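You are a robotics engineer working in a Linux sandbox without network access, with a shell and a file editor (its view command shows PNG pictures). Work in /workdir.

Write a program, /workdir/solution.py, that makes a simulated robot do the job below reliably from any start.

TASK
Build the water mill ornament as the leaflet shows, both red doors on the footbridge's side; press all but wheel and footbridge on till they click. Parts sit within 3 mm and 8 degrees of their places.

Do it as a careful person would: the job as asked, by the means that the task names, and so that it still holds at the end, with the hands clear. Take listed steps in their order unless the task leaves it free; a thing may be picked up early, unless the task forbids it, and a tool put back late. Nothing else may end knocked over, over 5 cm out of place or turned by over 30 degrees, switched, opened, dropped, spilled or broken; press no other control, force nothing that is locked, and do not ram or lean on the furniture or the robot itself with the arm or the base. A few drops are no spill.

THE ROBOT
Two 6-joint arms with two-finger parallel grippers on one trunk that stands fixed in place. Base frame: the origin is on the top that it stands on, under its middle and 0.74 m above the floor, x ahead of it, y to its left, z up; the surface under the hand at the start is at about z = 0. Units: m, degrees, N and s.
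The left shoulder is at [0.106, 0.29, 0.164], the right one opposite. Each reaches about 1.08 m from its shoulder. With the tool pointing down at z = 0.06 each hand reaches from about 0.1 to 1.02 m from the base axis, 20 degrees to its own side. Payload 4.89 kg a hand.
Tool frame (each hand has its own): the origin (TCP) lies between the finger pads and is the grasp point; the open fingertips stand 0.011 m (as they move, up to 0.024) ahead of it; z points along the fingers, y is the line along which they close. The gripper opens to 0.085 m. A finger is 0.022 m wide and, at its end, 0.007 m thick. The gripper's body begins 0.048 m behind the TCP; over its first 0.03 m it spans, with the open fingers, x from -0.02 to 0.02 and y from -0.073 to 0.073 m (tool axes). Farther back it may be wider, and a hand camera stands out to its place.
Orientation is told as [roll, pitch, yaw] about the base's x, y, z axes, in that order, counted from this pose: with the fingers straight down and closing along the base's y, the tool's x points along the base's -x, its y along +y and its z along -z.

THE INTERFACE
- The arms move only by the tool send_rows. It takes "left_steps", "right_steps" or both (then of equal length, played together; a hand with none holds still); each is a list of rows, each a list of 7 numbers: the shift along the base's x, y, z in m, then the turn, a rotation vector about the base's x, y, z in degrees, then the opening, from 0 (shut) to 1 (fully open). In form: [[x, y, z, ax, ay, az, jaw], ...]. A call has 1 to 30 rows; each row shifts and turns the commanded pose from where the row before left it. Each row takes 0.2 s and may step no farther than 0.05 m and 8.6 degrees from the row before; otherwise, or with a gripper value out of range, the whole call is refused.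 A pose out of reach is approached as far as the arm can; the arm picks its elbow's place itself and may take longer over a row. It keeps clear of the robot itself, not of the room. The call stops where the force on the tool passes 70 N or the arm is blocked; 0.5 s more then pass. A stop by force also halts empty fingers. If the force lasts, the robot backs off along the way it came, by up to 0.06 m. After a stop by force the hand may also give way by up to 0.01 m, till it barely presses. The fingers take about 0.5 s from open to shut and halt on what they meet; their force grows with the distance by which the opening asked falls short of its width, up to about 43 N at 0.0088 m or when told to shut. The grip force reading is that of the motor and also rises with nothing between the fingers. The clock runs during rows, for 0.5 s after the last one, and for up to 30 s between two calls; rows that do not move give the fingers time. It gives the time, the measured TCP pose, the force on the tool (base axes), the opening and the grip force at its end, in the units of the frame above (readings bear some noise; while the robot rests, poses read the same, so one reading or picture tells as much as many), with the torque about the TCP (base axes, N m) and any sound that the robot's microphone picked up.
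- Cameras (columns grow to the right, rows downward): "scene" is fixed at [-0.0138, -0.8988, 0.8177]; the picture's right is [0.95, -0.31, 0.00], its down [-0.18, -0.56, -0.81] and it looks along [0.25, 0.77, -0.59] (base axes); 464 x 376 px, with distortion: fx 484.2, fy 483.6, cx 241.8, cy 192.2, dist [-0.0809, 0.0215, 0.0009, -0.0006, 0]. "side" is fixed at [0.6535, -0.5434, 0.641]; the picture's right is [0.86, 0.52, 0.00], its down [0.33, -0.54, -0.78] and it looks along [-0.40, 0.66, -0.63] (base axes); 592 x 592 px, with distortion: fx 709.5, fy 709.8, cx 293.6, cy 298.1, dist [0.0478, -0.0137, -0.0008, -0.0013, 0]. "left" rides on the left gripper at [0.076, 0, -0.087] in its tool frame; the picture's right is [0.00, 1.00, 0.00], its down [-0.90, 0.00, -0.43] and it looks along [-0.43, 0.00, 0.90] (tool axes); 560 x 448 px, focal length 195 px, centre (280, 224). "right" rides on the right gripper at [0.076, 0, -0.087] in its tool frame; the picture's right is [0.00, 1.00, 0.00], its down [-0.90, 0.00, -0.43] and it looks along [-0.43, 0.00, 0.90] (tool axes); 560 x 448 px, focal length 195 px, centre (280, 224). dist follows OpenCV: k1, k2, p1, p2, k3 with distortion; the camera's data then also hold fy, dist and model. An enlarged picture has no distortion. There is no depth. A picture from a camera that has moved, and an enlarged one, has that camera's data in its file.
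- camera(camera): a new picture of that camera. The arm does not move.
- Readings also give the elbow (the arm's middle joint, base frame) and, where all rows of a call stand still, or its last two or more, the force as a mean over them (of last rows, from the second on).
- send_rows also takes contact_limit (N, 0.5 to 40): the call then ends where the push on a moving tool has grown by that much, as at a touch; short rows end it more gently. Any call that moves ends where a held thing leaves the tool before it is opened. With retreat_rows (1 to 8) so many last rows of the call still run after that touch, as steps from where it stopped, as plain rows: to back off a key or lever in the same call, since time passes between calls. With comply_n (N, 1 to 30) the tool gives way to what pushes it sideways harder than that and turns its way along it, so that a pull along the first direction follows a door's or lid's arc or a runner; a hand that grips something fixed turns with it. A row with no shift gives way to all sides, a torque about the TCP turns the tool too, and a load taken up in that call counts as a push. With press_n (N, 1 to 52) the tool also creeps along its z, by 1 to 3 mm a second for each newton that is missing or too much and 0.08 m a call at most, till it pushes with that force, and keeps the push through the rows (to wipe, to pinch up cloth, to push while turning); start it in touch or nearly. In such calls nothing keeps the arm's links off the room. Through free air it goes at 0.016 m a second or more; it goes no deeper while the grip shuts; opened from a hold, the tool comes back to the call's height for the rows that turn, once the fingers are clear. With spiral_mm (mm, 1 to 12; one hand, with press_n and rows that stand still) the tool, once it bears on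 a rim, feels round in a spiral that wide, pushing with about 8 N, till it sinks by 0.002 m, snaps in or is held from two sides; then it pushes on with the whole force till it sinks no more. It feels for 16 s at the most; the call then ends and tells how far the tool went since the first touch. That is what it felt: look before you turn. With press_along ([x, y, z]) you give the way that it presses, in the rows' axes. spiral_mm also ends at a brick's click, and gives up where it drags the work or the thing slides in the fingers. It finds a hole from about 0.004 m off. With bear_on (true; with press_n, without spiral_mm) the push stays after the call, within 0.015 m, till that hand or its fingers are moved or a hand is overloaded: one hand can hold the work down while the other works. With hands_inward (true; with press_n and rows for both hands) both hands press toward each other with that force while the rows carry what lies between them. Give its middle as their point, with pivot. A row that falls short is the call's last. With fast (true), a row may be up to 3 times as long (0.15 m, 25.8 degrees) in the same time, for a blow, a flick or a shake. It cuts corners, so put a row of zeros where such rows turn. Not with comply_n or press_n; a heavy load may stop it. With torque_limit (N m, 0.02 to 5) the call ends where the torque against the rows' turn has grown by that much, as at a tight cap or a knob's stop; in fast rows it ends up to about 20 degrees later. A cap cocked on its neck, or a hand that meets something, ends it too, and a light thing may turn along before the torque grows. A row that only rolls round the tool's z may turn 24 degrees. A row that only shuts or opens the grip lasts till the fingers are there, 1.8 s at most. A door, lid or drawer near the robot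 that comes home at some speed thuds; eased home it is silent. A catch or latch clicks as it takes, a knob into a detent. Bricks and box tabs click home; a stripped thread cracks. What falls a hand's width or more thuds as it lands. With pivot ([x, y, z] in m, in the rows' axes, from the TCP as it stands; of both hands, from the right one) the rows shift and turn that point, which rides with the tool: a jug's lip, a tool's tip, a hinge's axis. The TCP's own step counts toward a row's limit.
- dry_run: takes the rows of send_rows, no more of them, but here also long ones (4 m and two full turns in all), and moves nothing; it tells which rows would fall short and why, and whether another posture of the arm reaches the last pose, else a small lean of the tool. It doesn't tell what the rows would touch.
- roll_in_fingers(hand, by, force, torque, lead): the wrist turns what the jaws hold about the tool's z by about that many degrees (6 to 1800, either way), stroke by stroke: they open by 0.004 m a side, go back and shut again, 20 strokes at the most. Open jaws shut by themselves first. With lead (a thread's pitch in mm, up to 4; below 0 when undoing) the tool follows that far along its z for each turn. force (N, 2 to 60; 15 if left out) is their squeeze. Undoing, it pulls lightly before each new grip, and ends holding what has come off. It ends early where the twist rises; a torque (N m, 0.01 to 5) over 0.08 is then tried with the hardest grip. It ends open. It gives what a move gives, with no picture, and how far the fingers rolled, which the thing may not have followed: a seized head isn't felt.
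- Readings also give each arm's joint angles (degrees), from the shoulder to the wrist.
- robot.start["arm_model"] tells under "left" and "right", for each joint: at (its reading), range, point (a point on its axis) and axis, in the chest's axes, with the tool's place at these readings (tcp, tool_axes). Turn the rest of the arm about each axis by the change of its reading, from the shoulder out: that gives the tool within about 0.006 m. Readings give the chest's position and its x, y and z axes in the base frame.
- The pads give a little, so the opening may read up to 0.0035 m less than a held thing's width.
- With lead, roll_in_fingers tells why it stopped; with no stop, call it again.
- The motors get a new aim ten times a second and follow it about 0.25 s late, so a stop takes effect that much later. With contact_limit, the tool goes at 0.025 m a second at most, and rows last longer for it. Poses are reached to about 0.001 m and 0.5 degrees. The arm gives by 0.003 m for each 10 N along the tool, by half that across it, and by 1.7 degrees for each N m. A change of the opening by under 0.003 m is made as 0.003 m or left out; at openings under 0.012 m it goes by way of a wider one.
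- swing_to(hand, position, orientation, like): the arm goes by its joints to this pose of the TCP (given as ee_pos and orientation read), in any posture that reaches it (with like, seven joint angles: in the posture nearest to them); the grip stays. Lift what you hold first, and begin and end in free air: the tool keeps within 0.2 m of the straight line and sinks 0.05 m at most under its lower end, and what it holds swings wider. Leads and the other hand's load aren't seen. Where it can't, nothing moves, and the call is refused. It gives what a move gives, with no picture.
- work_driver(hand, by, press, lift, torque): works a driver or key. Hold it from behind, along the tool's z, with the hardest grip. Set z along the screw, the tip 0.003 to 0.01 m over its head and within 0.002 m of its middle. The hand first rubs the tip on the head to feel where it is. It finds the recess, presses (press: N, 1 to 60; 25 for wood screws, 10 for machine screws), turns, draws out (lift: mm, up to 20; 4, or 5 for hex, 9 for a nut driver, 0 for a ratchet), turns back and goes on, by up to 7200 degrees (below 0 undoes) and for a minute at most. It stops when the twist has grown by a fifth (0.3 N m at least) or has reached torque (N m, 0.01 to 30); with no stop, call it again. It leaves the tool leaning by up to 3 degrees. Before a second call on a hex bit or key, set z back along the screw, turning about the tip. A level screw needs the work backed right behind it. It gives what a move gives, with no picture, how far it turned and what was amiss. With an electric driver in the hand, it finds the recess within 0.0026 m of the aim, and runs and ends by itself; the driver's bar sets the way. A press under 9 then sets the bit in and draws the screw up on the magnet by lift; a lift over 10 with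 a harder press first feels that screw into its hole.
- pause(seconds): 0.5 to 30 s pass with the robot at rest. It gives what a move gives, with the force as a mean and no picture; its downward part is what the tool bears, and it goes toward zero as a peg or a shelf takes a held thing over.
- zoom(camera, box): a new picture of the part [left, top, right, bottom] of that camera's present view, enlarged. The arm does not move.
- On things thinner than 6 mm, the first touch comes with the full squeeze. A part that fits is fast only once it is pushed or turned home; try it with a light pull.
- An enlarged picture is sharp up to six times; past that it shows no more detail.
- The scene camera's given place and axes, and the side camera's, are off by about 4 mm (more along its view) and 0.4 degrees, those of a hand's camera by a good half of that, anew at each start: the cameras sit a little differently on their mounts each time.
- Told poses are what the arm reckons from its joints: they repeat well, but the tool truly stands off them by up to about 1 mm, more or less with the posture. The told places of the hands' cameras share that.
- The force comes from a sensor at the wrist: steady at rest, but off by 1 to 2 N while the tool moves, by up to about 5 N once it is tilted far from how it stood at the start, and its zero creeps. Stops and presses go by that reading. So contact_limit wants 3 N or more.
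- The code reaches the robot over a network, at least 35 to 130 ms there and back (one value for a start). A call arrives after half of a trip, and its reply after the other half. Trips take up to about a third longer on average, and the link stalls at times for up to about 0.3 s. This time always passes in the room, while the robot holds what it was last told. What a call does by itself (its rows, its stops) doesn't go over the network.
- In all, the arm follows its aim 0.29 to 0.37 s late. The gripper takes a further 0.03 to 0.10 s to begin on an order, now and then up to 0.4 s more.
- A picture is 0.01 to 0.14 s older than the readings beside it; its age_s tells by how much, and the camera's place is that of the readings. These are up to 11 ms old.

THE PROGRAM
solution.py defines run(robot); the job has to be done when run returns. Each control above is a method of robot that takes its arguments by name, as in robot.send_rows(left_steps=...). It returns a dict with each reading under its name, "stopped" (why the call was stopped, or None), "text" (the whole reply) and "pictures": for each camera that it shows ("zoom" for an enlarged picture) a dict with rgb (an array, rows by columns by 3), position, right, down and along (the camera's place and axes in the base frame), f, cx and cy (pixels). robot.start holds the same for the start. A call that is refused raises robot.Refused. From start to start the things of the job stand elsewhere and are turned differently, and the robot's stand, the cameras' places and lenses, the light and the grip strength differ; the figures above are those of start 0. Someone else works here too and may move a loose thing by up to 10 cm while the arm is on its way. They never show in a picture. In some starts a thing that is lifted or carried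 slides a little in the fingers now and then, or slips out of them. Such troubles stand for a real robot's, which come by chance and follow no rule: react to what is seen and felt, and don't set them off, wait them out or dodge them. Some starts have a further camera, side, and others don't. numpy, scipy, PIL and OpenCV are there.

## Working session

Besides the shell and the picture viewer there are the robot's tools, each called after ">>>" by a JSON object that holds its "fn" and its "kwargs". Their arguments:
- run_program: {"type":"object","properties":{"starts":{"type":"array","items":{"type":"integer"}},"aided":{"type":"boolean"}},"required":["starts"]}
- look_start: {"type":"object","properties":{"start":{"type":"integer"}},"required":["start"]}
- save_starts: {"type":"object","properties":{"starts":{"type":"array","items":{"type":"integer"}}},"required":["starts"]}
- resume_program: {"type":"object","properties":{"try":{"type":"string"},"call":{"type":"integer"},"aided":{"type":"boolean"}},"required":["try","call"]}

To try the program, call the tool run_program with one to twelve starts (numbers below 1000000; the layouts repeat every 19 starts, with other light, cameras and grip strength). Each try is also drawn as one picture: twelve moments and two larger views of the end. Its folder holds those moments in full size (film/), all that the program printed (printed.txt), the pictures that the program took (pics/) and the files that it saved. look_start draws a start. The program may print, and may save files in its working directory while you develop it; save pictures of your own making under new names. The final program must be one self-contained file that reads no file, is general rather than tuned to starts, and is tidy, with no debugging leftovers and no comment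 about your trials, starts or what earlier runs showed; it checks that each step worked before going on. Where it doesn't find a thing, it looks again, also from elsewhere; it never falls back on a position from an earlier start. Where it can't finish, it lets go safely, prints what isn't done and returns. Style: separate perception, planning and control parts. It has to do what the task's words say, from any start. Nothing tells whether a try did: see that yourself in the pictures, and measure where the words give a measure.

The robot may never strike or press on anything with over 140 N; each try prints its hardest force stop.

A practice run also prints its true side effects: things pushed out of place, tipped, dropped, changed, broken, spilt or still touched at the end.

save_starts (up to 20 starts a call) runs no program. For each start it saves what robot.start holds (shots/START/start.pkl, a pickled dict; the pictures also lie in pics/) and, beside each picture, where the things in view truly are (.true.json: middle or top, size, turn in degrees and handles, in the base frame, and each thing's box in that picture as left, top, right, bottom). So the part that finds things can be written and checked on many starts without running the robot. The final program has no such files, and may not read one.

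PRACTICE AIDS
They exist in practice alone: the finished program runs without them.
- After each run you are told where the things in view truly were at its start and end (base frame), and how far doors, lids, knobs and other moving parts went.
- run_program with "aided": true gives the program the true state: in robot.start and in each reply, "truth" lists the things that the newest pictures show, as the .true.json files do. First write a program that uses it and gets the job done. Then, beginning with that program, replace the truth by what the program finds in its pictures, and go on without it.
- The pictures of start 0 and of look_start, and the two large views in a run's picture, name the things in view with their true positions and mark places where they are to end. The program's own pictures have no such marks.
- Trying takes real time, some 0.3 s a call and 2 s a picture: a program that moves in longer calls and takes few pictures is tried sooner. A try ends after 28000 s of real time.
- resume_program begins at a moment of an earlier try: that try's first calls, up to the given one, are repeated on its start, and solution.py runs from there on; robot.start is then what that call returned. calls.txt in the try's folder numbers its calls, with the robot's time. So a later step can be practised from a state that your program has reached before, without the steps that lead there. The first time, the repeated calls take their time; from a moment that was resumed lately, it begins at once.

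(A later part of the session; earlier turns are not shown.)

```bash
cd /workdir; cat src/80_hands* src/85_job*
```

```text
# ---------------------------------------------------------------------------
# Control: handling
# ---------------------------------------------------------------------------

ENTERED = 2.8 * MM
PRESS_TO_ENTER, PRESS_TO_CLICK = (5, 6, 6, 7, 7, 9, 12, 16), (8, 12, 16, 21, 27, 35, 45, 52)  # N


class Hands:
    """Takes parts up, sets them down, puts them on their pegs and presses them home."""

    def __init__(self, eyes):
        self.eyes, self.mover, self.planner, self.scene = eyes, eyes.mover, eyes.planner, eyes.scene

    @property
    def arm(self):
        return self.mover.arm

    def carry_out(self, move):
        if isinstance(move, Drag):
            return self.drag(move.part, move.tool, move.shift)
        self.grasp(move.part, move.grip)
        if move.part is BASE:
            self.slide_base(move.goal)
        elif move.goal.gap(self.scene.seat(move.part))[0] < MM:
            self.insert(self.scene.poses[BASE].inverse() @ move.goal)
        else:
            self.set_down(move.goal)

    def grasp(self, part, grip):
        self.arm.set_opening(grip.width + 2 * grip.gap)
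        self.mover.travel((grip.start @ grip.tool).backed(STANDOFF))
        self.eyes.check_surroundings()
        pose = self.eyes.pinpoint(part, grip.start)
        tool = pose @ grip.tool
        self.arm.move(tool.backed(STANDOFF))
        if self.arm.feel_to(tool.backed(0.012)) or self.arm.feel_to(tool, step=0.002):
            self.arm.move(self.arm.pose.backed(0.7 * MM))
        if self.arm.pose.gap(tool)[0] < 3.5 * MM:
            self.arm.set_opening(0)
            self.mover.load = Load(part, grip, as_gripped(grip, self.arm.pose.inverse() @ pose))
        self.scene.forget(part)
        if not self.holds():
            self.mover.note_mishap(tool)
            self.let_go(grip)
            raise Setback(f"the {part.name} was not caught")

    def holds(self):
        load = self.mover.load
        return load is not None and -5 <= self.arm.opening_mm - load.grip.width <= 2

    def let_go(self, grip):
        """Eases the grip off by stages, so that the part gets no jolt, and draws back."""
        self.mover.load = None
        for slack in (-5.6, -2.5, 0.6, 2 * grip.gap):
            self.arm.set_opening(grip.width + slack)
        self.withdraw()

    def withdraw(self):
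        self.mover.reach(self.arm.pose.backed(STANDOFF))

    def hover(self, goal):
        """Brings the load over a pose and checks how it sits in the hand."""
        self.arm.move(self.arm.pose.shifted(0.02 * EZ), step=0.005)
        self.mover.travel((goal @ self.mover.load.held.inverse()).shifted(HOVER * EZ))
        if not self.holds():
            raise Setback(f"the {self.mover.load.part.name} slipped from the fingers")
        self.eyes.check_surroundings()
        self.eyes.check_load()

    def lower(self, goal, above):
        """Lowers the load by feel, from that far right above a pose. Returns the tool's pose for it."""
        part, grip, held = self.mover.load
        tool = goal @ held.inverse()
        if not self.planner.has_room(part, grip, tool):
            raise Setback(f"the {part.name} sits badly in the fingers")
        self.arm.move(tool.shifted(HOVER * EZ))
        if not self.arm.feel_to(tool.shifted(above * EZ)):
            self.arm.trim(tool.shifted(above * EZ))
            self.arm.feel_to(tool.shifted(-3 * MM * EZ), step=0.001, limit=3.5)
        return tool

    def set_down(self, goal):
        part, grip, _ = self.mover.load
        self.hover(goal)
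        tool = self.lower(goal, 4 * MM)
        if self.arm.pose.p[2] > tool.p[2] + 7 * MM:
            self.mover.note_mishap(tool)
            raise Setback(f"something lies where the {part.name} was to go")
        self.scene.place(part, goal)
        self.let_go(grip)

    def insert(self, seat):
        """Puts the load on its seat (given in the base's frame) with as little force as it takes."""
        part, grip, _ = self.mover.load
        for searching in (False, True, True):
            self.hover(self.scene.poses[BASE] @ seat)
            base = self.eyes.pinpoint(BASE, self.scene.lying_flat(self.scene.poses[BASE]))
            self.scene.place(BASE, base)
            tool = self.lower(base @ seat, (part.lead + 2.5) * MM)
            entered = lambda: self.arm.pose.p[2] < tool.p[2] + ENTERED
            if self.arm.pose.p[2] < tool.p[2] + (part.lead + 4) * MM:
                self.arm.press(PRESS_TO_ENTER, entered)
                if searching:
                    self.arm.press([8], entered, spiral_mm=2.5)
            if entered():
                self.scene.place(part, base @ seat)
                return self.let_go(grip)
        self.mover.note_mishap(tool)
        raise Setback(f"the {part.name} does not go onto its seat")

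    def touch(self, part, tool, opening_mm):
        """Feels down with the fingertips to about that pose on a part. Returns whether they have met it."""
        pose = self.scene.poses[part]
        self.arm.set_opening(opening_mm)
        self.mover.travel(tool.backed(STANDOFF))
        tool = tool.shifted(self.eyes.pinpoint(part, pose).p - pose.p)
        self.arm.move(tool.backed(STANDOFF))
        self.mover.reach(tool.backed(6 * MM))
        return self.arm.feel_to(tool.shifted(-4 * MM * EZ), step=0.001)

    def drag(self, part, tool, shift):
        if self.touch(part, tool, 0):
            self.arm.move(self.arm.pose.shifted(-1.2 * MM * EZ))
        self.scene.forget(part)
        self.arm.feel_to(self.arm.pose.shifted(shift), step=0.003, limit=8)
        self.withdraw()
        self.eyes.survey()

    def press_home(self, part, clicks):
        """Presses a seated part with the fingertips until so many joints hold."""
        self.eyes.use(self.planner.pressing_pose(part)[0])
        tool = self.planner.pressing_pose(part)[1]
        if self.touch(part, tool, part.push.opening):
            met = self.arm.pose
            self.arm.press(PRESS_TO_CLICK, lambda: self.mover.rig.clicks >= clicks or self.arm.pose.gap(met)[0] > 7 * MM)
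        self.withdraw()
        if self.mover.rig.clicks < clicks:
            self.mover.note_mishap(tool)

    def reseat(self, part):
        """Lifts a seated part a little and sets it back; a joint under it that has popped open can then click again."""
        self.eyes.use(self.planner.hold_on(part).hand)
        grip = self.planner.hold_on(part).grip
        self.grasp(part, grip)
        self.scene.place(part, grip.start)
        self.lift_and_shift([self.arm.pose], limit=4)

    def slide_base(self, goal):
        held = self.mover.load.held
        self.lift_and_shift([pose @ held.inverse() for pose in level_way(self.arm.pose @ held, goal)], limit=12)

    def lift_and_shift(self, way, limit):
        """Takes the load, barely lifted, along these tool poses as far as it goes freely, and leaves it there."""
        grip, arrived = self.mover.load.grip, False
        try:
            self.arm.feel_to(way[0].shifted(4 * MM * EZ), step=0.001, limit=limit)
            arrived = not any(self.arm.feel_to(tool.shifted(4 * MM * EZ), limit=limit) for tool in way[1:])
        finally:
            if not arrived:
                self.mover.note_mishap(way[0])
            self.arm.feel_to(Pose((*self.arm.pose.p[:2], way[-1].p[2] - 2 * MM), self.arm.pose.R), step=0.001, limit=limit)
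            self.let_go(grip)

    def empty(self):
        """Frees the hand after a setback."""
        if self.holds() and not self.scene.knows_all_but(self.mover.load.part):
            self.eyes.survey()
        if self.holds():
            self.eyes.check_load()
            self.set_down(self.planner.way_down(self.mover.load))
        self.mover.load = None

    def give_up(self):
        """Lowers whatever is still held until it rests, and lets go of it."""
        if self.holds():
            self.arm.feel_to(Pose((*self.arm.pose.p[:2], 0.0), self.arm.pose.R))
            self.let_go(self.mover.load.grip)
# ---------------------------------------------------------------------------
# The job
# ---------------------------------------------------------------------------

MOVES_PER_STEP, SETBACKS_PER_STEP = 8, 10


class Builder:
    """Works through the leaflet's steps in their order."""

    def __init__(self, robot):
        self.scene = Scene()
        self.planner = Planner(self.scene)
        self.mover = Mover(robot, self.planner)
        self.eyes = Eyes(self.mover)
        self.hands = Hands(self.eyes)

    @property
    def left_to_do(self):
        return [part for part in STEPS if part not in self.scene.built]

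    def build(self):
        setbacks = collections.Counter()
        while max(setbacks.values(), default=0) < SETBACKS_PER_STEP:
            try:
                if self.take_step():
                    return
            except Setback as setback:
                print(f"Setback: {setback}.")
                setbacks[len(self.scene.built)] += 1
                self.scene.exact.clear()

    def take_step(self):
        """Looks round and does the next thing. Returns whether the ornament is finished."""
        if self.scene.board is None:
            self.eyes.first_look()
        self.hands.empty()
        self.eyes.survey()
        if BASE not in self.scene.exact:
            self.eyes.inspect(BASE)
        if not self.left_to_do:
            return self.check_loose_parts()
        if self.planner.base_is_borne(self.scene.poses[BASE], 5 * MM):
            self.scene.place(BASE, self.scene.lying_flat(self.scene.poses[BASE]), exact=True)
            self.build_in(self.left_to_do[0])
        else:
            self.make_move(self.planner.base_move)
        return False

    def make_move(self, plan):
        """Plans until the part to be moved is known exactly and the right hand is at work, then moves it."""
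        for _ in range(MOVES_PER_STEP):
            move = plan()
            if move.part not in self.scene.exact:
                self.eyes.inspect(move.part)
            elif move.hand != self.planner.hand:
                self.eyes.use(move.hand)
            else:
                return self.hands.carry_out(move)
        raise Setback("the plan does not settle")

    def build_in(self, part):
        for _ in range(MOVES_PER_STEP):
            if part not in self.scene.clicked:
                if not self.is_seated(part):
                    self.make_move(lambda: self.planner.next_move(part))
                    continue
                if part.push:
                    self.click_in(part)
            self.scene.built.append(part)
            print(f"The {part.name} is on.")
            return
        raise Setback(f"the {part.name} is still not in its place")

    def click_in(self, part):
        """Presses until the part has clicked, and so has any joint of the mill that popped open meanwhile."""
        holding = self.scene.clicked | {part}
        suspects = list(dict.fromkeys([part] + [storey for storey in MILL_PARTS if storey in holding][-1:]))
        for lift_first, suspect in itertools.product((False, True), suspects):
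            if self.mover.rig.clicks < len(holding):
                if lift_first:
                    self.hands.reseat(suspect)
                self.hands.press_home(suspect, len(holding))
        if self.mover.rig.clicks < len(holding):
            raise Setback(f"the {part.name} did not click")
        self.scene.clicked.add(part)

    def is_seated(self, part):
        """Looks at the part, and at the base too if the part seems just off its seat."""
        self.eyes.inspect(part)
        if not self.scene.is_seated(part) and self.scene.misfit(part)[0] < 0.01:
            self.eyes.inspect(BASE)
        return self.scene.is_seated(part)

    def check_loose_parts(self):
        """The parts that do not click could have been jogged since they were put on."""
        for part in [part for part in STEPS if not part.push]:
            self.scene.built.remove(part)
            self.build_in(part)
        return True

    def finish(self):
        try:
            self.hands.give_up()
            if self.scene.board is not None:
                self.mover.travel(PARKED[self.planner.hand])
        except Setback as setback:
            print(f"Could not clear the hand: {setback}.")
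        names = ", ".join(part.name for part in self.left_to_do)
        print(f"Not done: {names}." if names else "The water mill is built.")


def run(robot):
    builder = Builder(robot)
    try:
        builder.build()
    finally:
        builder.finish()
```

```bash
cd /workdir; cat src/55_plan*
```

```text
# ---------------------------------------------------------------------------
# Planning: grips, places to put things, viewpoints and paths
# ---------------------------------------------------------------------------

HANDS = ("right", "left")
PARKED = {"left": Pose((0.42, 0.31, 0.6), DOWN), "right": Pose((0.42, -0.31, 0.6), DOWN)}
LOOKOUT, STANDOFF, HOVER = 0.38, 0.07, 0.036
COMFORT, LIMB_RADIUS, HEADROOM = 4 * MM, 0.056, 0.015
LOAD_ROOM, CARRY_STEP = 0.02, 0.012
STEEPEST_LEAN, LONGEST_TURN = 61, 114
GOOD_GRIP, FAIR_GRIP, POOR_GRIP = 7.5, 9, 16  # costs
BARRED = 1e6
PATIENCE = 20000  # tool poses that one search may test

# `tool` is the tool's pose in the part's frame while the part is at `start`; `width` and `gap` are in mm.
Grip = collections.namedtuple("Grip", "cost start tool width gap")
Move = collections.namedtuple("Move", "cost hand part grip goal")
# The shut fingertips bear on the part at the pose `tool` and draw it along by `shift`.
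Drag = collections.namedtuple("Drag", "hand part tool shift")


@functools.lru_cache(maxsize=None)
def parked_arm(hand):
    """Bodies that stand for an arm while it waits."""
    bends = solve_arm(hand, PARKED[hand])[1] / MM
    cube = np.array(list(itertools.product((-55, 55), repeat=3)))
    links = [Solid(np.vstack([a + cube, b + cube])) for a, b in zip(bends, bends[1:])]
    return [(Shape(links, spacing=12.0), Pose()), (hand_shape(85), PARKED[hand])]


@functools.lru_cache(maxsize=None)
def pad_places(shape, pinch):
    """Every way to lay the pads on a pinch: tool axes, fingertips' middle, cost, and a label for near-equal ways."""
    ranges, closing = np.array([pinch.x, pinch.y, pinch.z], float), np.eye(3)[pinch.axis]
    half = np.diff(ranges)[:, 0] / 2 * (1 - closing)
    patch = np.unique(list(itertools.product(*np.linspace(-half, half, 15).T)), axis=0)
    patch = patch[shape.distances((patch + ranges[:, 0] + half) * MM) < MM]
    rows = []
    for number, spin in enumerate(turns(closing, 48)):
        along = spin @ np.roll(closing, 1)
        across = np.cross(closing, along)
        u, w = patch @ across, patch @ along
        sides = 2.0 * np.arange(-int(u.max() / 2) - 3, int(u.max() / 2) + 4)
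        side, depth = (grid.reshape(-1, 1) for grid in np.meshgrid(sides, np.arange(w.min() + 2, w.max() + 12, 0.5)))
        touched = (np.abs(u - side) < 9.5) & (w < depth - 1.5) & (w > depth - 36)
        share = touched / np.maximum(touched.sum(1, keepdims=True), 1)
        mean_u, mean_w = share @ u, share @ w
        span = np.sqrt(12 * np.maximum(share @ (u * u + w * w) - mean_u ** 2 - mean_w ** 2, 0))
        side, depth = side[:, 0], depth[:, 0]
        cost = 20 / (span + 0.1) + 0.05 * np.abs(mean_u - side) + 0.04 * np.hypot(mean_u, mean_w) + 0.015 * (depth - w.min())
        label = (number * 40 + np.rint(side / 6) + 20) * 40 + np.rint(depth / 4) + 20
        tips = (ranges.mean(1) + side[:, None] * across + depth[:, None] * along) * MM
        axes = np.broadcast_to(np.c_[across, closing, along], (len(tips), 3, 3))
        rows.append([column[span > 3.5] for column in (axes, tips, cost + pinch.cost, label)])
    return [np.concatenate(column) for column in zip(*rows)]


def levelled(part, pose):
    """Equal poses of a round part in which its pinches lie level; the pose itself for other parts."""
    if part.axle is None:
        return [pose]
    up = pose.R[2]
    if abs(up @ part.axle) > 0.85:
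        return [pose @ Pose(R=spin) for spin in part.spins]
    x = unit(np.cross(part.axle, up))
    return [pose @ Pose(R=np.c_[x, np.cross(EZ, x), EZ] if part.axle is EZ else np.c_[x, EY, np.cross(x, EY)])]


def attitude_for(part, start, rest):
    """The attitude in which a part taken at the start is left to lie; after a long turn it drops the last bit by itself."""
    excess = angle_between(rest[2], start.R[2]) - LONGEST_TURN
    if 0 < excess < 17:
        rest = rest @ turn(np.cross(start.R[2], rest[2]), excess)
    return Pose(R=rest) if part.leafy else levelled(part, Pose(R=rest))[0]


def grips_between(part, start, goal, seating):
    """Grips that keep the fingers off the floor and the hand steep enough at both poses, best first, the worse thinned out."""
    grips = []
    for pinch, pose in itertools.product(part.pinches, levelled(part, start)):
        axes, tips, cost, labels = pad_places(part.shape, pinch)
        width = float(np.diff((pinch.x, pinch.y, pinch.z)[pinch.axis])[0])
        if part.leafy:  # the leaves stay as they lie; it is the pads that go round the foot
            spin, pose = start.R.T @ pose.R, start
            axes, tips = spin @ axes, tips @ spin.T
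        for end, seated in ((pose, False), (goal, seating)):
            rise = end.R[2] @ axes
            lean = np.degrees(np.arccos(np.clip(-rise[:, 2], -1, 1)))
            height = (tips @ end.R[2] - (part.shape.corners @ end.R[2]).min()) / MM
            height -= np.abs(rise[:, :2]) @ [11, width / 2 + 12]
            cost = cost + (lean / (14 if seated else 35)) ** 2 + BARRED * ((lean > STEEPEST_LEAN) | (height < 1.1))
            cost = cost + (0.25 * np.maximum(5 - height, 0) if seated else 0.15 * np.maximum(2.5 - height, 0))
        order = np.flatnonzero(cost < POOR_GRIP)
        order = order[np.argsort(cost[order])]
        for k in order[np.unique(labels[order], return_index=True)[1]]:
            tool = Pose(tips[k], axes[k]).backed(fingertip(width * MM))
            grips += [Grip(cost[k] + extra, pose, tool @ Pose(R=flip), width, gap)
                      for flip in turns(EZ, 2) for gap, extra in ((5, 0.0), (2.5, 0.7))]
    grips.sort(key=first)
    return grips[:1200] + grips[1200::5]


@functools.lru_cache(maxsize=None)
def waystations(part, stops):
    """The attitudes from which the part can be turned to suit its seat, if it is set down so many times in between."""
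    def leads_on(start):
        if stops == 0:
            return any(grip.cost < GOOD_GRIP for grip in grips_between(part, start, Pose(), True))
        return any(grips_between(part, start, attitude_for(part, start, rest), False) for rest in waystations(part, stops - 1))
    return [rest for rest in part.attitudes if leads_on(Pose(R=rest))]


def fingertip_poses(part, pose):
    """Tool poses in which the shut fingertips rest on top of a lying part."""
    surface = pose(part.shape.swatches.points)
    spots = [np.mean(part.pinches[0][1:4], 1) * MM, part.shape.middle] if part.leafy else [part.shape.middle]
    for spot, pitch, yaw in itertools.product(pose(spots), (0, 20, -20, 35, -35), range(0, 360, 30)):
        under = (np.abs((surface - spot) @ turn(EZ, yaw))[:, :2] < (11 * MM, 7 * MM)).all(1)
        top = surface[under, 2].max(initial=spot[2]) + 5 * MM * abs(np.sin(np.radians(pitch)))
        yield Pose((*spot[:2], top), tool_turn(yaw, pitch)).backed(fingertip(0.0))


def raised(tool):
    return Pose((*tool.p[:2], max(tool.p[2], 0.24)), tool.R)


def has_slack(hand, tool):
    """Whether the arm is short enough of its limits to come and go there."""
    arms = [solve_arm(hand, pose) for pose in (tool, raised(tool))]
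    return all(arm is not None and 22 < arm[0][2] < 156 and abs(arm[0][5]) < 170 for arm in arms)


def level_way(start, goal):
    """Level poses on the board, evenly spaced from the start's place and heading to the goal's."""
    yaw = heading(start.R[:, 0])
    sweep = (heading(goal.R[:, 0]) - yaw + 180) % 360 - 180
    return [Pose((*(start.p + share * (goal.p - start.p))[:2], BOARD_TOP), turn(EZ, yaw + share * sweep))
            for share in np.linspace(0, 1, 7)]


def skimming(path, start, goal, clear):
    """A path let down as far as it stays clear, so that a load that slips has not far to fall."""
    heights = []
    for tool in path:
        while clear(tool.shifted(-0.01 * EZ)):
            tool = tool.shifted(-0.01 * EZ)
        heights.append(tool.p[2])
    heights[0], heights[-1] = max(heights[0], start.p[2]), max(heights[-1], goal.p[2])
    steps_away = np.abs(np.subtract.outer(*[np.arange(len(path))] * 2))
    heights = (heights - CARRY_STEP * np.maximum(steps_away - 1, 0)).max(1)
    return [Pose((*tool.p[:2], min(height, tool.p[2])), tool.R) for tool, height in zip(path, heights)]


class Planner:
    """Chooses among the ways to do a thing in the scene as it is known."""

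    def __init__(self, scene):
        self.scene = scene
        self.hand = HANDS[0]
        self.mishaps = []
        self.patience = PATIENCE

    @property
    def hands_by_turn(self):
        """The working hand, then the idle one."""
        return HANDS if self.hand == HANDS[0] else HANDS[::-1]

    def reaches(self, hand, tool, bodies, in_passing=False):
        """Whether the arm can take this pose with its links clear of everything and its hand clear of the other arm."""
        arm, (spare, berth) = solve_arm(hand, tool), (-0.003, 0.025) if in_passing else (0.001, 0.045)
        if arm is None or arm[1][5:, 2].min() < LIMB_RADIUS + 0.02 or elbow_room(tool, arm[1]) < spare:
            return False
        idle, limbs = parked_arm(HANDS[hand == HANDS[0]]), chain(arm[1][4:])
        return (all(shape.distance(pose.inverse()(limbs), LIMB_RADIUS) >= LIMB_RADIUS for shape, pose in bodies + idle)
                and separation(hand_shape(85), tool, idle, berth) >= berth)

    def strain(self, hand, tool, shut, wide, bodies):
        """The cost of working at a tool pose, with the fingers between two openings (mm)."""
        self.patience -= 1
        shut, wide = hand_shape(round(shut)), hand_shape(round(wide))
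        tests = ((wide, tool), (shut, tool), (wide, tool.backed(STANDOFF / 2)), (wide, tool.backed(STANDOFF)))
        if not has_slack(hand, tool) or any(clearance(*test, bodies, 1 * MM) < 0.8 * MM for test in tests):
            return BARRED
        if not all(has_slack(hand, pose) and self.reaches(hand, pose, bodies) for pose in (tool, tool.backed(STANDOFF), raised(tool))):
            return BARRED
        room = clearance(wide, tool.shifted(COMFORT * EZ), bodies, COMFORT)
        repeats = sum(hand == other and np.all(np.less(tool.gap(pose), (0.075, 15))) for other, pose in self.mishaps)
        return 0.9 * (COMFORT - room) / MM + 2.5 * repeats

    def grip_strain(self, hand, grip, pose, bodies):
        return self.strain(hand, pose @ grip.tool, grip.width, grip.width + 2 * grip.gap, bodies)

    def pick_strain(self, hand, part, grip, bodies):
        own = clearance(hand_shape(round(grip.width + 2)), grip.start @ grip.tool, [(part.shape, grip.start)], MM)
        return self.grip_strain(hand, grip, grip.start, bodies) if own > 0.6 * MM else BARRED

    def has_room(self, part, grip, tool):
        """Whether the hand, with the part sitting in it as it now does, fits at this pose."""
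        hand = hand_shape(round(grip.width + 2 * grip.gap))
        return solve_arm(self.hand, tool) is not None and clearance(hand, tool, self.scene.bodies(part), MM) > -0.5 * MM

    def best_move(self, part, grips, goals, bodies, picks, onward=lambda goal: True, via=()):
        """The cheapest way to take a part with one of the grips to one of the goals; `picks` keeps what is tested."""
        best, goals = Move(BARRED, None, part, None, None), list(goals)
        for grip, hand in itertools.product(grips, self.hands_by_turn):
            if grip.cost > best.cost - 0.6 or self.patience < 0 or not goals:
                break
            cost = grip.cost + (0 if hand == self.hand else 4)
            if cost < best.cost and (hand, id(grip)) not in picks:
                passes = all(has_slack(hand, pose @ grip.tool) for pose in via)
                picks[hand, id(grip)] = self.pick_strain(hand, part, grip, bodies) if passes else BARRED
            cost += picks.get((hand, id(grip)), BARRED)
            for swivel, goal in sorted(((grip.start.gap(goal)[1] / 400, goal) for goal in goals if cost < best.cost), key=first):
                total = cost + swivel + (self.grip_strain(hand, grip, goal, bodies) if cost + swivel < best.cost else 0)
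                if total < best.cost and onward(goal):
                    best = Move(total, hand, part, grip, goal)
                elif total < best.cost:
                    goals.remove(goal)
        return best if best.hand else None

    def free_spots(self, part, start, bodies, count=4):
        """Points on the board with room round them, best first."""
        grid = np.array(list(itertools.product(np.arange(-0.26, 0.261, 0.02), np.arange(-0.1, 0.101, 0.02), [0.015])))
        points = self.scene.board(grid)
        room = np.min([shape.distances(pose.inverse()(points)) for shape, pose in bodies if shape is not BOARD], 0)
        away = np.linalg.norm(points - start.p, axis=1) + 2 * np.abs(grid[:, 0])
        cost = np.where(room > part.shape.radius + 0.008, away - 12 * np.minimum(room, part.shape.radius + 0.05), BARRED)
        spots = []
        while len(spots) < count and cost.min() < BARRED:
            spots.append(points[cost.argmin()])
            cost[np.linalg.norm(points - spots[-1], axis=1) < 0.06] = BARRED
        return spots

    def put_aside(self, part, start, bodies, rests, onward=lambda goal: True, keep_off=()):
        """A move that leaves the part at a free spot, in the first of these attitudes that works."""
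        for rest in rests:
            attitude = attitude_for(part, start, rest)
            options, picks = grips_between(part, start, attitude, False), {}
            for spot in self.free_spots(part, start, bodies + list(keep_off)) if options else ():
                goals = [self.scene.set_down(part, spin @ attitude.R, spot) for spin in turns(EZ, 12)]
                move = self.best_move(part, options, goals, bodies, picks, functools.cache(onward))
                if move:
                    return move
        return None

    def route(self, part, start, bodies, stops, limit=FAIR_GRIP):
        """The first move of a way to the part's seat that sets it down so many times in between."""
        if stops == 0:
            seats = [self.scene.seat(part) @ Pose(R=same) for same in part.same]
            grips = [grip for grip in grips_between(part, start, seats[0], True) if grip.cost < limit]
            return self.best_move(part, grips, seats, bodies, {})
        onward = lambda goal: self.route(part, goal, bodies, stops - 1)
        return self.put_aside(part, start, bodies, waystations(part, stops - 1), onward)

    def afresh(self, search, *arguments, **options):
        self.patience = PATIENCE
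        return search(*arguments, **options)

    def next_move(self, part):
        """The next move towards seating a part; it may be one that first makes room."""
        start, seat, bodies = self.scene.poses[part], self.scene.seat(part), self.scene.bodies(part)
        loose = [other for other in self.scene.loose_parts() if other is not part]
        covered = separation(part.shape, seat, [(other.shape, self.scene.poses[other]) for other in loose], 3 * MM) < 3 * MM
        if covered or not self.afresh(self.route, part, seat, bodies, 0, POOR_GRIP):
            return self.make_room(part, seat, loose)
        if self.can_take(part, start, bodies):
            for stops, limit in ((0, FAIR_GRIP), (1, FAIR_GRIP), (2, FAIR_GRIP), (0, POOR_GRIP)):
                move = self.afresh(self.route, part, start, bodies, stops, limit)
                if move:
                    return move
            move = self.clear_away(part, [])
        else:
            hemmed_in = self.can_take(part, start, self.scene.bodies(part, *loose))
            move = None if hemmed_in else next(self.drags(part), None)
        return move or self.make_room(part, start, loose)

    def can_take(self, part, pose, bodies):
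        grips = grips_between(part, pose, attitude_for(part, pose, pose.R), False)
        return any(self.pick_strain(hand, part, grip, bodies) < BARRED for grip in grips for hand in HANDS)

    def make_room(self, part, pose, loose):
        """A move that takes the nearest of the loose parts away from a part's pose."""
        nearness = lambda other: other.shape.distances(self.scene.poses[other].inverse()(pose(part.shape.skin))).min()
        for other in sorted(loose, key=nearness)[:3]:
            if nearness(other) < 0.06:
                move = self.clear_away(other, [(other.shape, self.scene.poses[other]), (part.shape, pose)])
                move = move or next(self.drags(other), None)
                if move:
                    return move
        raise Setback(f"no way to take the {part.name}")

    def drags(self, part):
        """Ways to draw a part along the floor to where it can be gripped, the shortest first."""
        pose, bodies = self.scene.poses[part], self.scene.bodies(part)
        corners, middle = pose(part.shape.corners), pose(part.shape.middle)
        others = np.vstack([at(shape.skin) for shape, at in bodies])
        others = others[(others[:, 2] > corners[:, 2].min() + 3 * MM) & (others[:, 2] < corners[:, 2].max())]
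        rim = ConvexHull(corners[:, :2]).equations
        gap = lambda shift: ((others - shift)[:, :2] @ rim[:, :2].T + rim[:, 2]).max(1).min(initial=0.03)
        touches = [(hand, tool) for hand in self.hands_by_turn for tool in fingertip_poses(part, pose)
                   if self.strain(hand, tool, 0, 0, bodies) < 5]
        for length in (0.015, 0.03, 0.06, 0.12, 0.2):
            shifts = [length * spin @ self.scene.board.R[:, 0] for spin in turns(EZ, 16)]
            for shift in sorted(shifts, key=lambda shift: -gap(shift) - 0.1 * self.scene.board_margin(middle + shift))[:6]:
                way = np.linspace(0, 1, 2 + round(length / 0.01))[:, None] * shift
                free = (Drag(hand, part, tool, shift) for hand, tool in touches
                        if all(self.strain(hand, tool.shifted(step), 0, 0, bodies) < 5 for step in way[1:]))
                drag = min(map(gap, way)) > min(gap(0 * shift), 0) - MM and next(free, None)
                if drag and self.can_take(part, pose.shifted(shift), bodies):
                    yield drag

    def clear_away(self, part, keep_off):
        return self.afresh(self.put_aside, part, self.scene.poses[part], self.scene.bodies(part), part.attitudes, keep_off=keep_off)

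    def way_down(self, load):
        """Where the part in the hand can be left."""
        part, grip = load.part, load.grip._replace(tool=load.held.inverse())
        rests = sorted([grip.start.R] + part.attitudes, key=lambda rest: angle_between(rest[2], grip.start.R[2]))
        bodies = self.scene.bodies(part)
        for rest, spot in itertools.product(rests, self.free_spots(part, grip.start, bodies)):
            goals = [self.scene.set_down(part, spin @ rest, spot) for spin in turns(EZ, 12)]
            cost, goal = min(((self.grip_strain(self.hand, grip, goal, bodies), goal) for goal in goals), key=first)
            if cost < BARRED:
                return goal
        raise Setback(f"nowhere to put the {part.name} down")

    def hold_on(self, part):
        """A move that takes a seated part and leaves it where it is."""
        move = self.afresh(self.route, part, self.scene.seat(part), self.scene.bodies(part), 0, POOR_GRIP)
        if move is None:
            raise Setback(f"no way to take hold of the {part.name}")
        return move

    def pressing_pose(self, part):
        """The hand, and its pose with the fingertips on the seated part."""
        push, pose, options = part.push, self.scene.poses[part], []
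        for hand, yaw, pitch in itertools.product(HANDS, push.headings, (0, 7, -7, 14, -14, 21, -21)):
            tool = Pose(pose(np.multiply(push.point, MM)), tool_turn(heading(pose.R[:, 0]) + yaw, pitch))
            tool = tool.backed(fingertip(push.opening * MM))
            cost = (pitch / 10) ** 2 + (0 if hand == self.hand else 4) + abs(lean_and_yaw(tool.R)[1]) / 200
            options.append((cost, hand, tool))
        best = (BARRED, None, None)
        for cost, hand, tool in sorted(options, key=first):
            if cost < best[0]:
                cost += self.strain(hand, tool, push.opening, push.opening, self.scene.bodies(part))
                best = min(best, (cost, hand, tool), key=first)
        if best[1] is None:
            raise Setback(f"no way to press the {part.name}")
        return best[1:]

    def base_is_borne(self, pose, margin):
        """Whether the board lies under every point at which the base is pressed."""
        points = [(0, 0, 0)] + [part.seat for part in STEPS if part.push and part not in self.scene.clicked]
        return self.scene.board_margin(pose(np.multiply(points, MM))).min() > margin

    def base_move(self):
        """A low slide that brings the base onto the board, or a move that clears its way."""
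        start, fixed = self.scene.poses[BASE], self.scene.bodies(BASE, *STEPS)
        loose = self.scene.loose_parts()
        things = [(part.shape, self.scene.poses[part]) for part in loose] + [body for body in fixed if body[0] is not BOARD]
        points = [pose(shape.skin[::3]) for shape, pose in things]
        points = [np.vstack([own[own[:, 2] < 0.08], [9, 9, 0]]) * [1, 1, 0] for own in points]
        firsts, points = np.cumsum([0] + [len(own) for own in points[:-1]]), np.vstack(points)
        rim = ConvexHull(BASE.shape.corners[:, :2]).equations
        gaps = lambda pose: np.minimum.reduceat((pose.inverse()(points)[:, :2] @ rim[:, :2].T + rim[:, 2]).max(1), firsts)
        tight, options = np.minimum(gaps(level_way(start, start)[0]) - 1 * MM, 6 * MM), []
        for x, y, yaw in itertools.product(np.arange(-0.15, 0.181, 0.01), np.arange(-0.12, 0.121, 0.02), range(-90, 91, 10)):
            goal = Pose(start.p + (x, y, 0), turn(EZ, heading(start.R[:, 0]) + yaw))
            if self.base_is_borne(goal, 0.018):
                way = level_way(start, goal)[1:]
                room = np.array([gaps(pose) for pose in way])
                blocked = (room.min(0) < tight) | (room[-1] < 10 * MM)
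                if not blocked[len(loose):].any():
                    crowding = np.clip(0.03 - room[-1], 0, 0.02).sum()
                    options.append((np.hypot(x, y) + abs(yaw) / 1200 + 0.08 * blocked.sum() + crowding, way, blocked))
        for _, way, blocked in sorted(options, key=first)[:40]:
            if blocked.any():
                move = self.clear_away(loose[blocked.argmax()], [(BASE.shape, pose) for pose in way])
            else:
                grips = grips_between(BASE, start, way[-1], True)
                move = self.afresh(self.best_move, BASE, grips, way[-1:], self.scene.bodies(BASE), {}, via=way)
            if move:
                return move
        raise Setback("no way to bring the base onto the board")

    def viewpoint(self, mount, tool, part, bearing):
        """A tool pose from which the camera sees the part from above and about that bearing."""
        pose, bodies = self.scene.poses[part], self.scene.bodies(part)
        middle, options = pose(part.shape.middle), []
        for off, out, up in itertools.product((0, 20, -20, 40, -40, 70, -70), (0.13, 0.08), (0.25, 0.3)):
            eye = middle + turn(EZ, bearing + off) @ EX * out + up * EZ
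            hidden = 1 - in_sight(pose(part.shape.swatches.points[::20]) + MM * EZ, eye, bodies).mean()
            for R in (tool_turn(yaw) for yaw in range(0, 360, 30)):
                view = Pose(eye - R @ mount.p, R)
                x, y, z = (view @ mount).inverse()(middle)
                if abs(x / z) < 0.9 and -0.8 < y / z < 0.05:
                    cost = abs(off) / 25 - 25 * (out - up) + 8 * hidden + tool.gap(view)[1] / 150
                    options.append((cost, view))
        return next((view for _, view in sorted(options, key=first) if self.is_free(view)), None)

    def round_views(self, mount, point):
        """Upright tool poses, a quarter turn apart, that have the camera nearly over the point."""
        tools = []
        for yaw in (0, 90, 180, -90):
            options = [Pose(point + height * EZ + R @ (0.05 * EX - mount.p * [1, 1, 0]), R) for height in np.arange(0.13, 0.3, 0.03)
                       for R in (tool_turn(yaw), tool_turn(yaw + 20), tool_turn(yaw - 20))]
            tools += itertools.islice(filter(self.is_free, options), 1)
        return tools

    def is_free(self, tool):
        """Whether the working hand has ample room at this pose."""
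        bodies = self.scene.bodies()
        return (has_slack(self.hand, tool) and self.reaches(self.hand, tool, bodies)
                and clearance(hand_shape(85), tool, bodies, HEADROOM) >= HEADROOM
                and not any(hand == self.hand and tool.gap(pose)[0] < 0.03 for hand, pose in self.mishaps))

    def crossing(self, start, goal, opening_mm, load):
        """Poses from above the start to above the goal that clear everything."""
        bodies = self.scene.bodies(load and load.part)
        riders = [(hand_shape(opening_mm), Pose(), 0.008)] + ([(load.part.shape, load.held, LOAD_ROOM)] if load else [])
        ceiling = self.scene.tallest(load and load.part) + HEADROOM + (0.02 if load else 0.0)
        lowest = lambda tool: min((tool @ at)(shape.corners)[:, 2].min() for shape, at, _ in riders)
        clear = lambda tool: (all(clearance(shape, tool @ at, bodies, room) >= room for shape, at, room in riders)
                              and self.reaches(self.hand, tool, bodies, in_passing=True))
        for height in np.arange(0.1, 0.42, 0.02):
            ends = [Pose((*end.p[:2], max(height, end.p[2])), end.R) for end in (start, goal)]
            middle = (*self.scene.board.p[:2], height + 0.03)
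            detours = [[], [Pose(middle, tool_turn(lean_and_yaw(end.R)[1])) for end in ends], [Pose(middle, end.R) for end in ends]]
            for via in detours if min(map(lowest, ends)) > ceiling else ():
                path = path_through(self.hand, [ends[0]] + via + [ends[1]], *((CARRY_STEP, 5) if load else ()))
                if path and min(map(lowest, path)) > ceiling and all(map(clear, path[1:-1])):
                    return skimming(path, start, goal, clear) if load and self.scene.knows_all_but(load.part) else path
        raise Setback("no clear path")
```

```bash
cd /workdir; cat src/70_control* src/75_eyes* src/25_gripper*
```

```text
# ---------------------------------------------------------------------------
# Control: the arms
# ---------------------------------------------------------------------------

FULL_OPENING = 85.3
STILL = np.zeros(6)

# The part in the hand; `held` is its pose in the tool's frame.
Load = collections.namedtuple("Load", "part grip held")


class Rig:
    """The robot, its latest readings, and how many joints it has heard snap home and not pop open again."""

    def __init__(self, robot):
        self.robot, self.readings, self.clicks = robot, dict(robot.start), 0

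    def call(self, control, **arguments):
        try:
            reply = getattr(self.robot, control)(**arguments)
        except self.robot.Refused as refusal:
            raise Setback(f"{control} was refused: {refusal}") from refusal
        self.readings.update(reply)
        sounds = " ".join(line for line in reply["text"].splitlines() if line.startswith("heard"))
        self.clicks += sounds.count("snap") - sounds.count("pop")
        return reply


class Arm:
    """One arm with its gripper and its camera."""

    def __init__(self, rig, hand):
        self.rig, self.hand, self.jaw = rig, hand, 1.0
        self.lens = rig.robot.start["pictures"][hand]
        self.mount = Pose(self.pose.inverse()(self.lens["position"]), CAMERA_AXES)
        self.tint, self.calibrated = None, False

    @property
    def pose(self):
        turned = Rotation.from_euler("xyz", self.rig.readings[f"{self.hand}_orientation"], degrees=True)
        return Pose(self.rig.readings[f"{self.hand}_ee_pos"], turned.as_matrix() @ DOWN)

    @property
    def opening_mm(self):
        return round(self.rig.readings[f"{self.hand}_opening"] / MM)

    def play(self, steps, **options):
        """Plays steps (shift and turn). Returns why they were cut short, if they were."""
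        rows = [[float(x) for x in (*step, self.jaw)] for step in steps]
        for start in range(0, len(rows), 30):
            stopped = self.rig.call("send_rows", **{f"{self.hand}_steps": rows[start:start + 30]}, **options)["stopped"]
            if stopped:
                return stopped
        return None

    def follow(self, goals, step, turn_step, **options):
        path = path_through(self.hand, [self.pose, *goals], step, turn_step)
        if path is None:
            raise Setback("a pose is out of reach")
        steps = [np.r_[b.p - a.p, Rotation.from_matrix(b.R @ a.R.T).as_rotvec(degrees=True)] for a, b in zip(path, path[1:])]
        return self.play(steps + [STILL], **options)

    def move(self, *goals, step=0.04):
        """Goes through free air."""
        stopped = self.follow(goals, step, 7.5)
        distance, angle = self.pose.gap(goals[-1])
        if stopped or distance > 5 * MM or angle > 3:
            raise Setback(f"the {self.hand} hand did not get there: {stopped or 'it fell short'}")

    def feel_to(self, goal, step=0.004, limit=4.0):
        """Goes slowly until it is there or has been stopped twice in one place. Returns whether it was stopped."""
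        for _ in range(8):
            before = self.pose
            stopped = self.follow([goal], step, 2.0, contact_limit=limit)
            if self.pose.gap(before)[0] < 0.8 * MM or (not stopped and self.pose.gap(goal)[0] < 1.5 * MM):
                break
            step = min(step, 0.002)
        return bool(stopped)

    def trim(self, goal):
        """Takes out what the arm stands off a pose sideways."""
        for _ in range(3):
            if np.linalg.norm((goal.p - self.pose.p)[:2]) > 0.3 * MM:
                self.move(goal)

    def set_opening(self, opening_mm):
        self.jaw = min(opening_mm / FULL_OPENING, 1.0)
        self.play([STILL] * 3)

    def press(self, forces, enough, **options):
        """Bears straight down on what the hand touches, with one force after another until it is enough."""
        bear = functools.partial(self.play, [STILL] * 4, press_along=[0, 0, -1])
        if not enough():
            for force in forces:
                bear(press_n=force, **(options or {"comply_n": 1}))
                if enough():
                    break
            bear(press_n=2, comply_n=1)

    def whole_picture(self):
        return self.rig.call("camera", camera=self.hand)["pictures"][self.hand]

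    def picture_of(self, points, margin, tiles=1):
        """A picture enlarged to just take in the points, put together from tiles by tiles pieces."""
        size, local = np.array(self.lens["rgb"].shape[1::-1], float), (self.pose @ self.mount).inverse()(points)
        scale = self.lens["f"] / np.maximum(local[:, 2:], 0.02)
        low = np.clip(((local[:, :2] - margin) * scale).min(0) + size / 2, 0, size)
        high = np.clip(((local[:, :2] + margin) * scale).max(0) + size / 2, 0, size)
        span = size * np.clip(((high - low) / size).max(), 1 / 6, 1)
        corner = np.clip((low + high - span) / 2, 0, size - span)
        boxes = [[(np.tile(corner, 2) + np.tile(span / tiles, 2) * (i, j, i + 1, j + 1)).tolist() for i in range(tiles)]
                 for j in range(tiles)]
        pieces = [[self.rig.call("zoom", camera=self.hand, box=box)["pictures"]["zoom"] for box in row] for row in boxes]
        return {**pieces[0][0], "rgb": np.vstack([np.hstack([piece["rgb"] for piece in row]) for row in pieces])}


class Mover:
    """Takes the working hand from place to place, with its load, while the other waits."""

    def __init__(self, robot, planner):
        self.rig, self.planner, self.load = Rig(robot), planner, None
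        self.arms = {hand: Arm(self.rig, hand) for hand in HANDS}

    @property
    def arm(self):
        return self.arms[self.planner.hand]

    def park(self, hand):
        """Takes a hand back from the window sill by feel, and then up."""
        arm = self.arms[hand]
        if arm.pose.p[2] < PARKED[hand].p[2] - 0.01:
            for _ in range(3):
                if not arm.feel_to(Pose((PARKED[hand].p[0], *arm.pose.p[1:]), arm.pose.R), limit=8):
                    break
                arm.feel_to(arm.pose.shifted((0.003, 0, 0.015)), limit=8)
        arm.move(Pose((*arm.pose.p[:2], max(arm.pose.p[2], LOOKOUT)), arm.pose.R), PARKED[hand])

    def change_hands(self, hand):
        self.travel(PARKED[self.planner.hand])
        self.planner.hand = hand

    def travel(self, goal):
        """Goes up, across, and by feel down to the goal."""
        try:
            path = self.planner.crossing(self.arm.pose, goal, self.arm.opening_mm, self.load)
            self.arm.move(path[0], *path, step=0.02 if self.load else 0.04)
        except Setback:
            self.note_mishap(goal)
            raise
        if path[-1].p[2] > goal.p[2] + MM:
            self.reach(goal)

    def reach(self, goal):
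        """Goes by feel to a pose that should be free."""
        self.arm.feel_to(goal, limit=8)
        if self.arm.pose.gap(goal)[0] > 3 * MM:
            self.note_mishap(goal)
            raise Setback("something is in the way")

    def note_mishap(self, tool):
        self.planner.mishaps.append((self.planner.hand, tool))
# ---------------------------------------------------------------------------
# Control: looking
# ---------------------------------------------------------------------------


class Eyes:
    """Brings the working hand's camera where it can see, and keeps the scene up to date."""

    def __init__(self, mover):
        self.mover, self.planner, self.scene = mover, mover.planner, mover.planner.scene
        self.lookouts = itertools.cycle([(0.34, 0.0), (0.3, 0.1), (0.3, -0.1), (0.42, 0.0)])
        self.failures = collections.Counter()

    def view_of(self, picture):
        arm, load = self.mover.arm, self.mover.load
        screens = [(gripper_shape(arm.opening_mm), arm.pose)] + ([(load.part.shape, arm.pose @ load.held)] if load else [])
        return View(picture, arm.pose, arm.mount, arm.tint, screens)

    def look_at(self, part, pose, margin=0.015):
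        picture = self.mover.arm.picture_of(pose(part.shape.corners), margin)
        return self.view_of(picture).among(self.scene.parts(part))

    def first_look(self):
        """Finds what stays put: the board, the leaflet and the clutter beside them."""
        for hand in HANDS[::-1]:
            self.mover.park(hand)
        self.mover.arm.move(Pose((*next(self.lookouts), LOOKOUT), DOWN))
        view = self.take_tint()
        board = find_board(view)
        leaflet = find_leaflet(view, board)
        if leaflet is None:
            raise Setback("the leaflet is not in sight")
        self.scene.board, self.scene.leaflet, self.scene.clutter = board, leaflet, find_clutter(view, board)

    def take_tint(self):
        view = self.view_of(self.mover.arm.whole_picture())
        view.tint = self.mover.arm.tint = find_tint(view)
        return view

    def overview(self, aside=0.0):
        centre = self.scene.board.p + aside * EY
        self.mover.travel(Pose(centre + (0.01, 0, LOOKOUT), DOWN))
        if self.mover.arm.tint is None:
            self.take_tint()
        area = centre + list(itertools.product((-0.26, 0.2), (-0.34, 0.34), [0]))
        return self.view_of(self.mover.arm.picture_of(area, 0.0, tiles=2))

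    def survey(self):
        """Checks on every part, and looks for the missing ones from further places."""
        load, views = self.mover.load, []
        sought = [part for part in [BASE, WHEEL_REST] + STEPS if not (load and part is load.part)]
        for aside in (0.0, 0.17, -0.17):
            views.append(self.overview(aside))
            revise(self.scene, views[-1], sought[:1])
            if BASE in self.scene.poses and not self.mover.arm.calibrated and not load:
                self.calibrate()
                views[-1].camera = views[-1].tool @ self.mover.arm.mount
            if not aside:
                refit_fixtures(self.scene, views[-1])
            revise(self.scene, views[-1], sought[1:])
            if self.scene.knows_all_but(load and load.part):
                return
        doubted = [part for part in sought if part not in self.scene.poses and self.scene.misses.pop(part, None)]
        for view in views:
            revise(self.scene, view, doubted)

    def calibrate(self):
        """Finds the camera's true place on the hand from views of the base all round."""
        arm, pose, views = self.mover.arm, self.scene.poses[BASE], []
        for tool in self.planner.round_views(arm.mount, pose.p):
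            self.mover.travel(tool)
            views.append(self.view_of(arm.picture_of(pose(BASE.shape.corners), 0.01)))
        if len(views) < 3:
            raise Setback("no room to look at the base from all round")
        arm.mount, pose, arm.calibrated = mount_from_base(self.scene, views, arm.mount)
        self.scene.place(BASE, pose, exact=True)

    def use(self, hand):
        """Makes that hand the working one."""
        if hand != self.planner.hand:
            self.mover.change_hands(hand)
            if not self.mover.arm.calibrated:
                self.survey()

    def inspect(self, part):
        """Finds exactly how a part lies, from two close views or as many as it takes."""
        known, views, pose, sure = self.scene.poses[part], [], None, False
        axis = known.R[:, 0] if abs(known.R[2, 0]) < 0.7 else known.R[:, 2]
        for bearing in np.add((40, 220, 130, 310), heading(axis) + 65 * self.failures[part]):
            tool = self.planner.viewpoint(self.mover.arm.mount, self.mover.arm.pose, part, bearing)
            if tool:
                self.mover.travel(tool)
                views.append(self.look_at(part, known, 0.015 if known.R[2, 2] > 0.99 or part.axle is EZ else 0.025))
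            if tool and len(views) > 1:
                pose, sure = identify(part, views, self.scene)
                if sure or pose is None:
                    break
        if pose and (sure or self.failures[part] > 1):
            self.scene.misses[part].clear()
            return self.scene.place(part, pose, exact=True)
        self.failures[part] += 1
        if pose is None:
            self.scene.misses[part].append(known(part.shape.middle))
            self.scene.forget(part)
        raise Setback(f"the {part.name} is not as it seemed")

    def pinpoint(self, part, pose):
        """The part's pose as the hand sees it from where it is now."""
        found = pinpoint(part, pose, self.look_at(part, pose))
        if found is None:
            self.scene.forget(part)
            raise Setback(f"the {part.name} is no longer where it was")
        return found

    def check_surroundings(self):
        """Makes sure that nothing in sight has left its place, perhaps for one in the hand's way."""
        view = self.view_of(self.mover.arm.whole_picture())
        for part, pose in self.scene.poses.items():
            if part not in self.scene.built and has_gone(part, pose, view):
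                self.scene.forget(part)
                raise Setback(f"the {part.name} has been moved")

    def check_load(self):
        """Makes sure that the part is still in the hand, and notes how it sits there."""
        arm, load = self.mover.arm, self.mover.load
        view = self.look_at(load.part, arm.pose @ load.held)
        view.screens = view.screens[:1]
        self.mover.load = load._replace(held=place_in_hand(*load, view))
def fingertip(opening):
    """How far the fingertips stand ahead of the TCP."""
    return float(np.sqrt(0.0571 ** 2 - (opening / 2 - 0.005) ** 2) - 0.0325)


@functools.lru_cache(maxsize=None)
def gripper_solids(opening_mm):
    """Pads, finger backs, linkage, body and the box on it, in the tool's frame."""
    half, tip = opening_mm / 2, fingertip(opening_mm * MM) / MM
    knee_y, knee_z = np.interp(half, (0, 25, 42.7), (63, 68, 69)), np.interp(half, (0, 25, 42.7), (-66, -77, -88))
    solids = []
    for s in (-1, 1):
        pad = [(half, tip), (half + 7.4, tip), (half, tip - 37.5), (half + 7.4, tip - 37.5)]
        back = [(half + 7, tip - 7), (half + 13.2, tip - 10), (half + 7, tip - 40), (half + 14.5, tip - 40)]
        outer = [(half + 10, tip - 38), (half + 30, tip - 45), (half + 34, tip - 52), (knee_y, knee_z),
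                 (knee_y - 4, knee_z - 5), (30, -95)]
        inner = [(half, tip - 40), (half + 12, tip - 38), (half + 14, tip - 46), (7, -84), (20, -84)]
        for profile, width in ((pad, 11), (back, 8), (outer, 14), (inner, 18)):
            solids.append(Solid([(x, s * y, z) for x in (-width, width) for y, z in profile]))
    palm = [(x, s * y, z) for x in (-19, 19) for s in (-1, 1) for y, z in ((17, -45), (41, -79), (38, -100))]
    return solids + [Solid(palm), lathe([(38, -96), (42, -200)], sides=12), box((-53, -36), (-18, 18), (-118, -82))]


@functools.lru_cache(maxsize=None)
def gripper_shape(opening_mm):
    """What the hand's camera can see of the hand."""
    return Shape(gripper_solids(opening_mm))


@functools.lru_cache(maxsize=None)
def hand_shape(opening_mm):
    """The whole hand, with its camera."""
    camera = [box((62, 97), (-12, 12), (-113, -79)), box((36, 62), (-12, 12), (-125, -96))]
    return Shape(gripper_solids(opening_mm) + camera, spacing=3.0)
```

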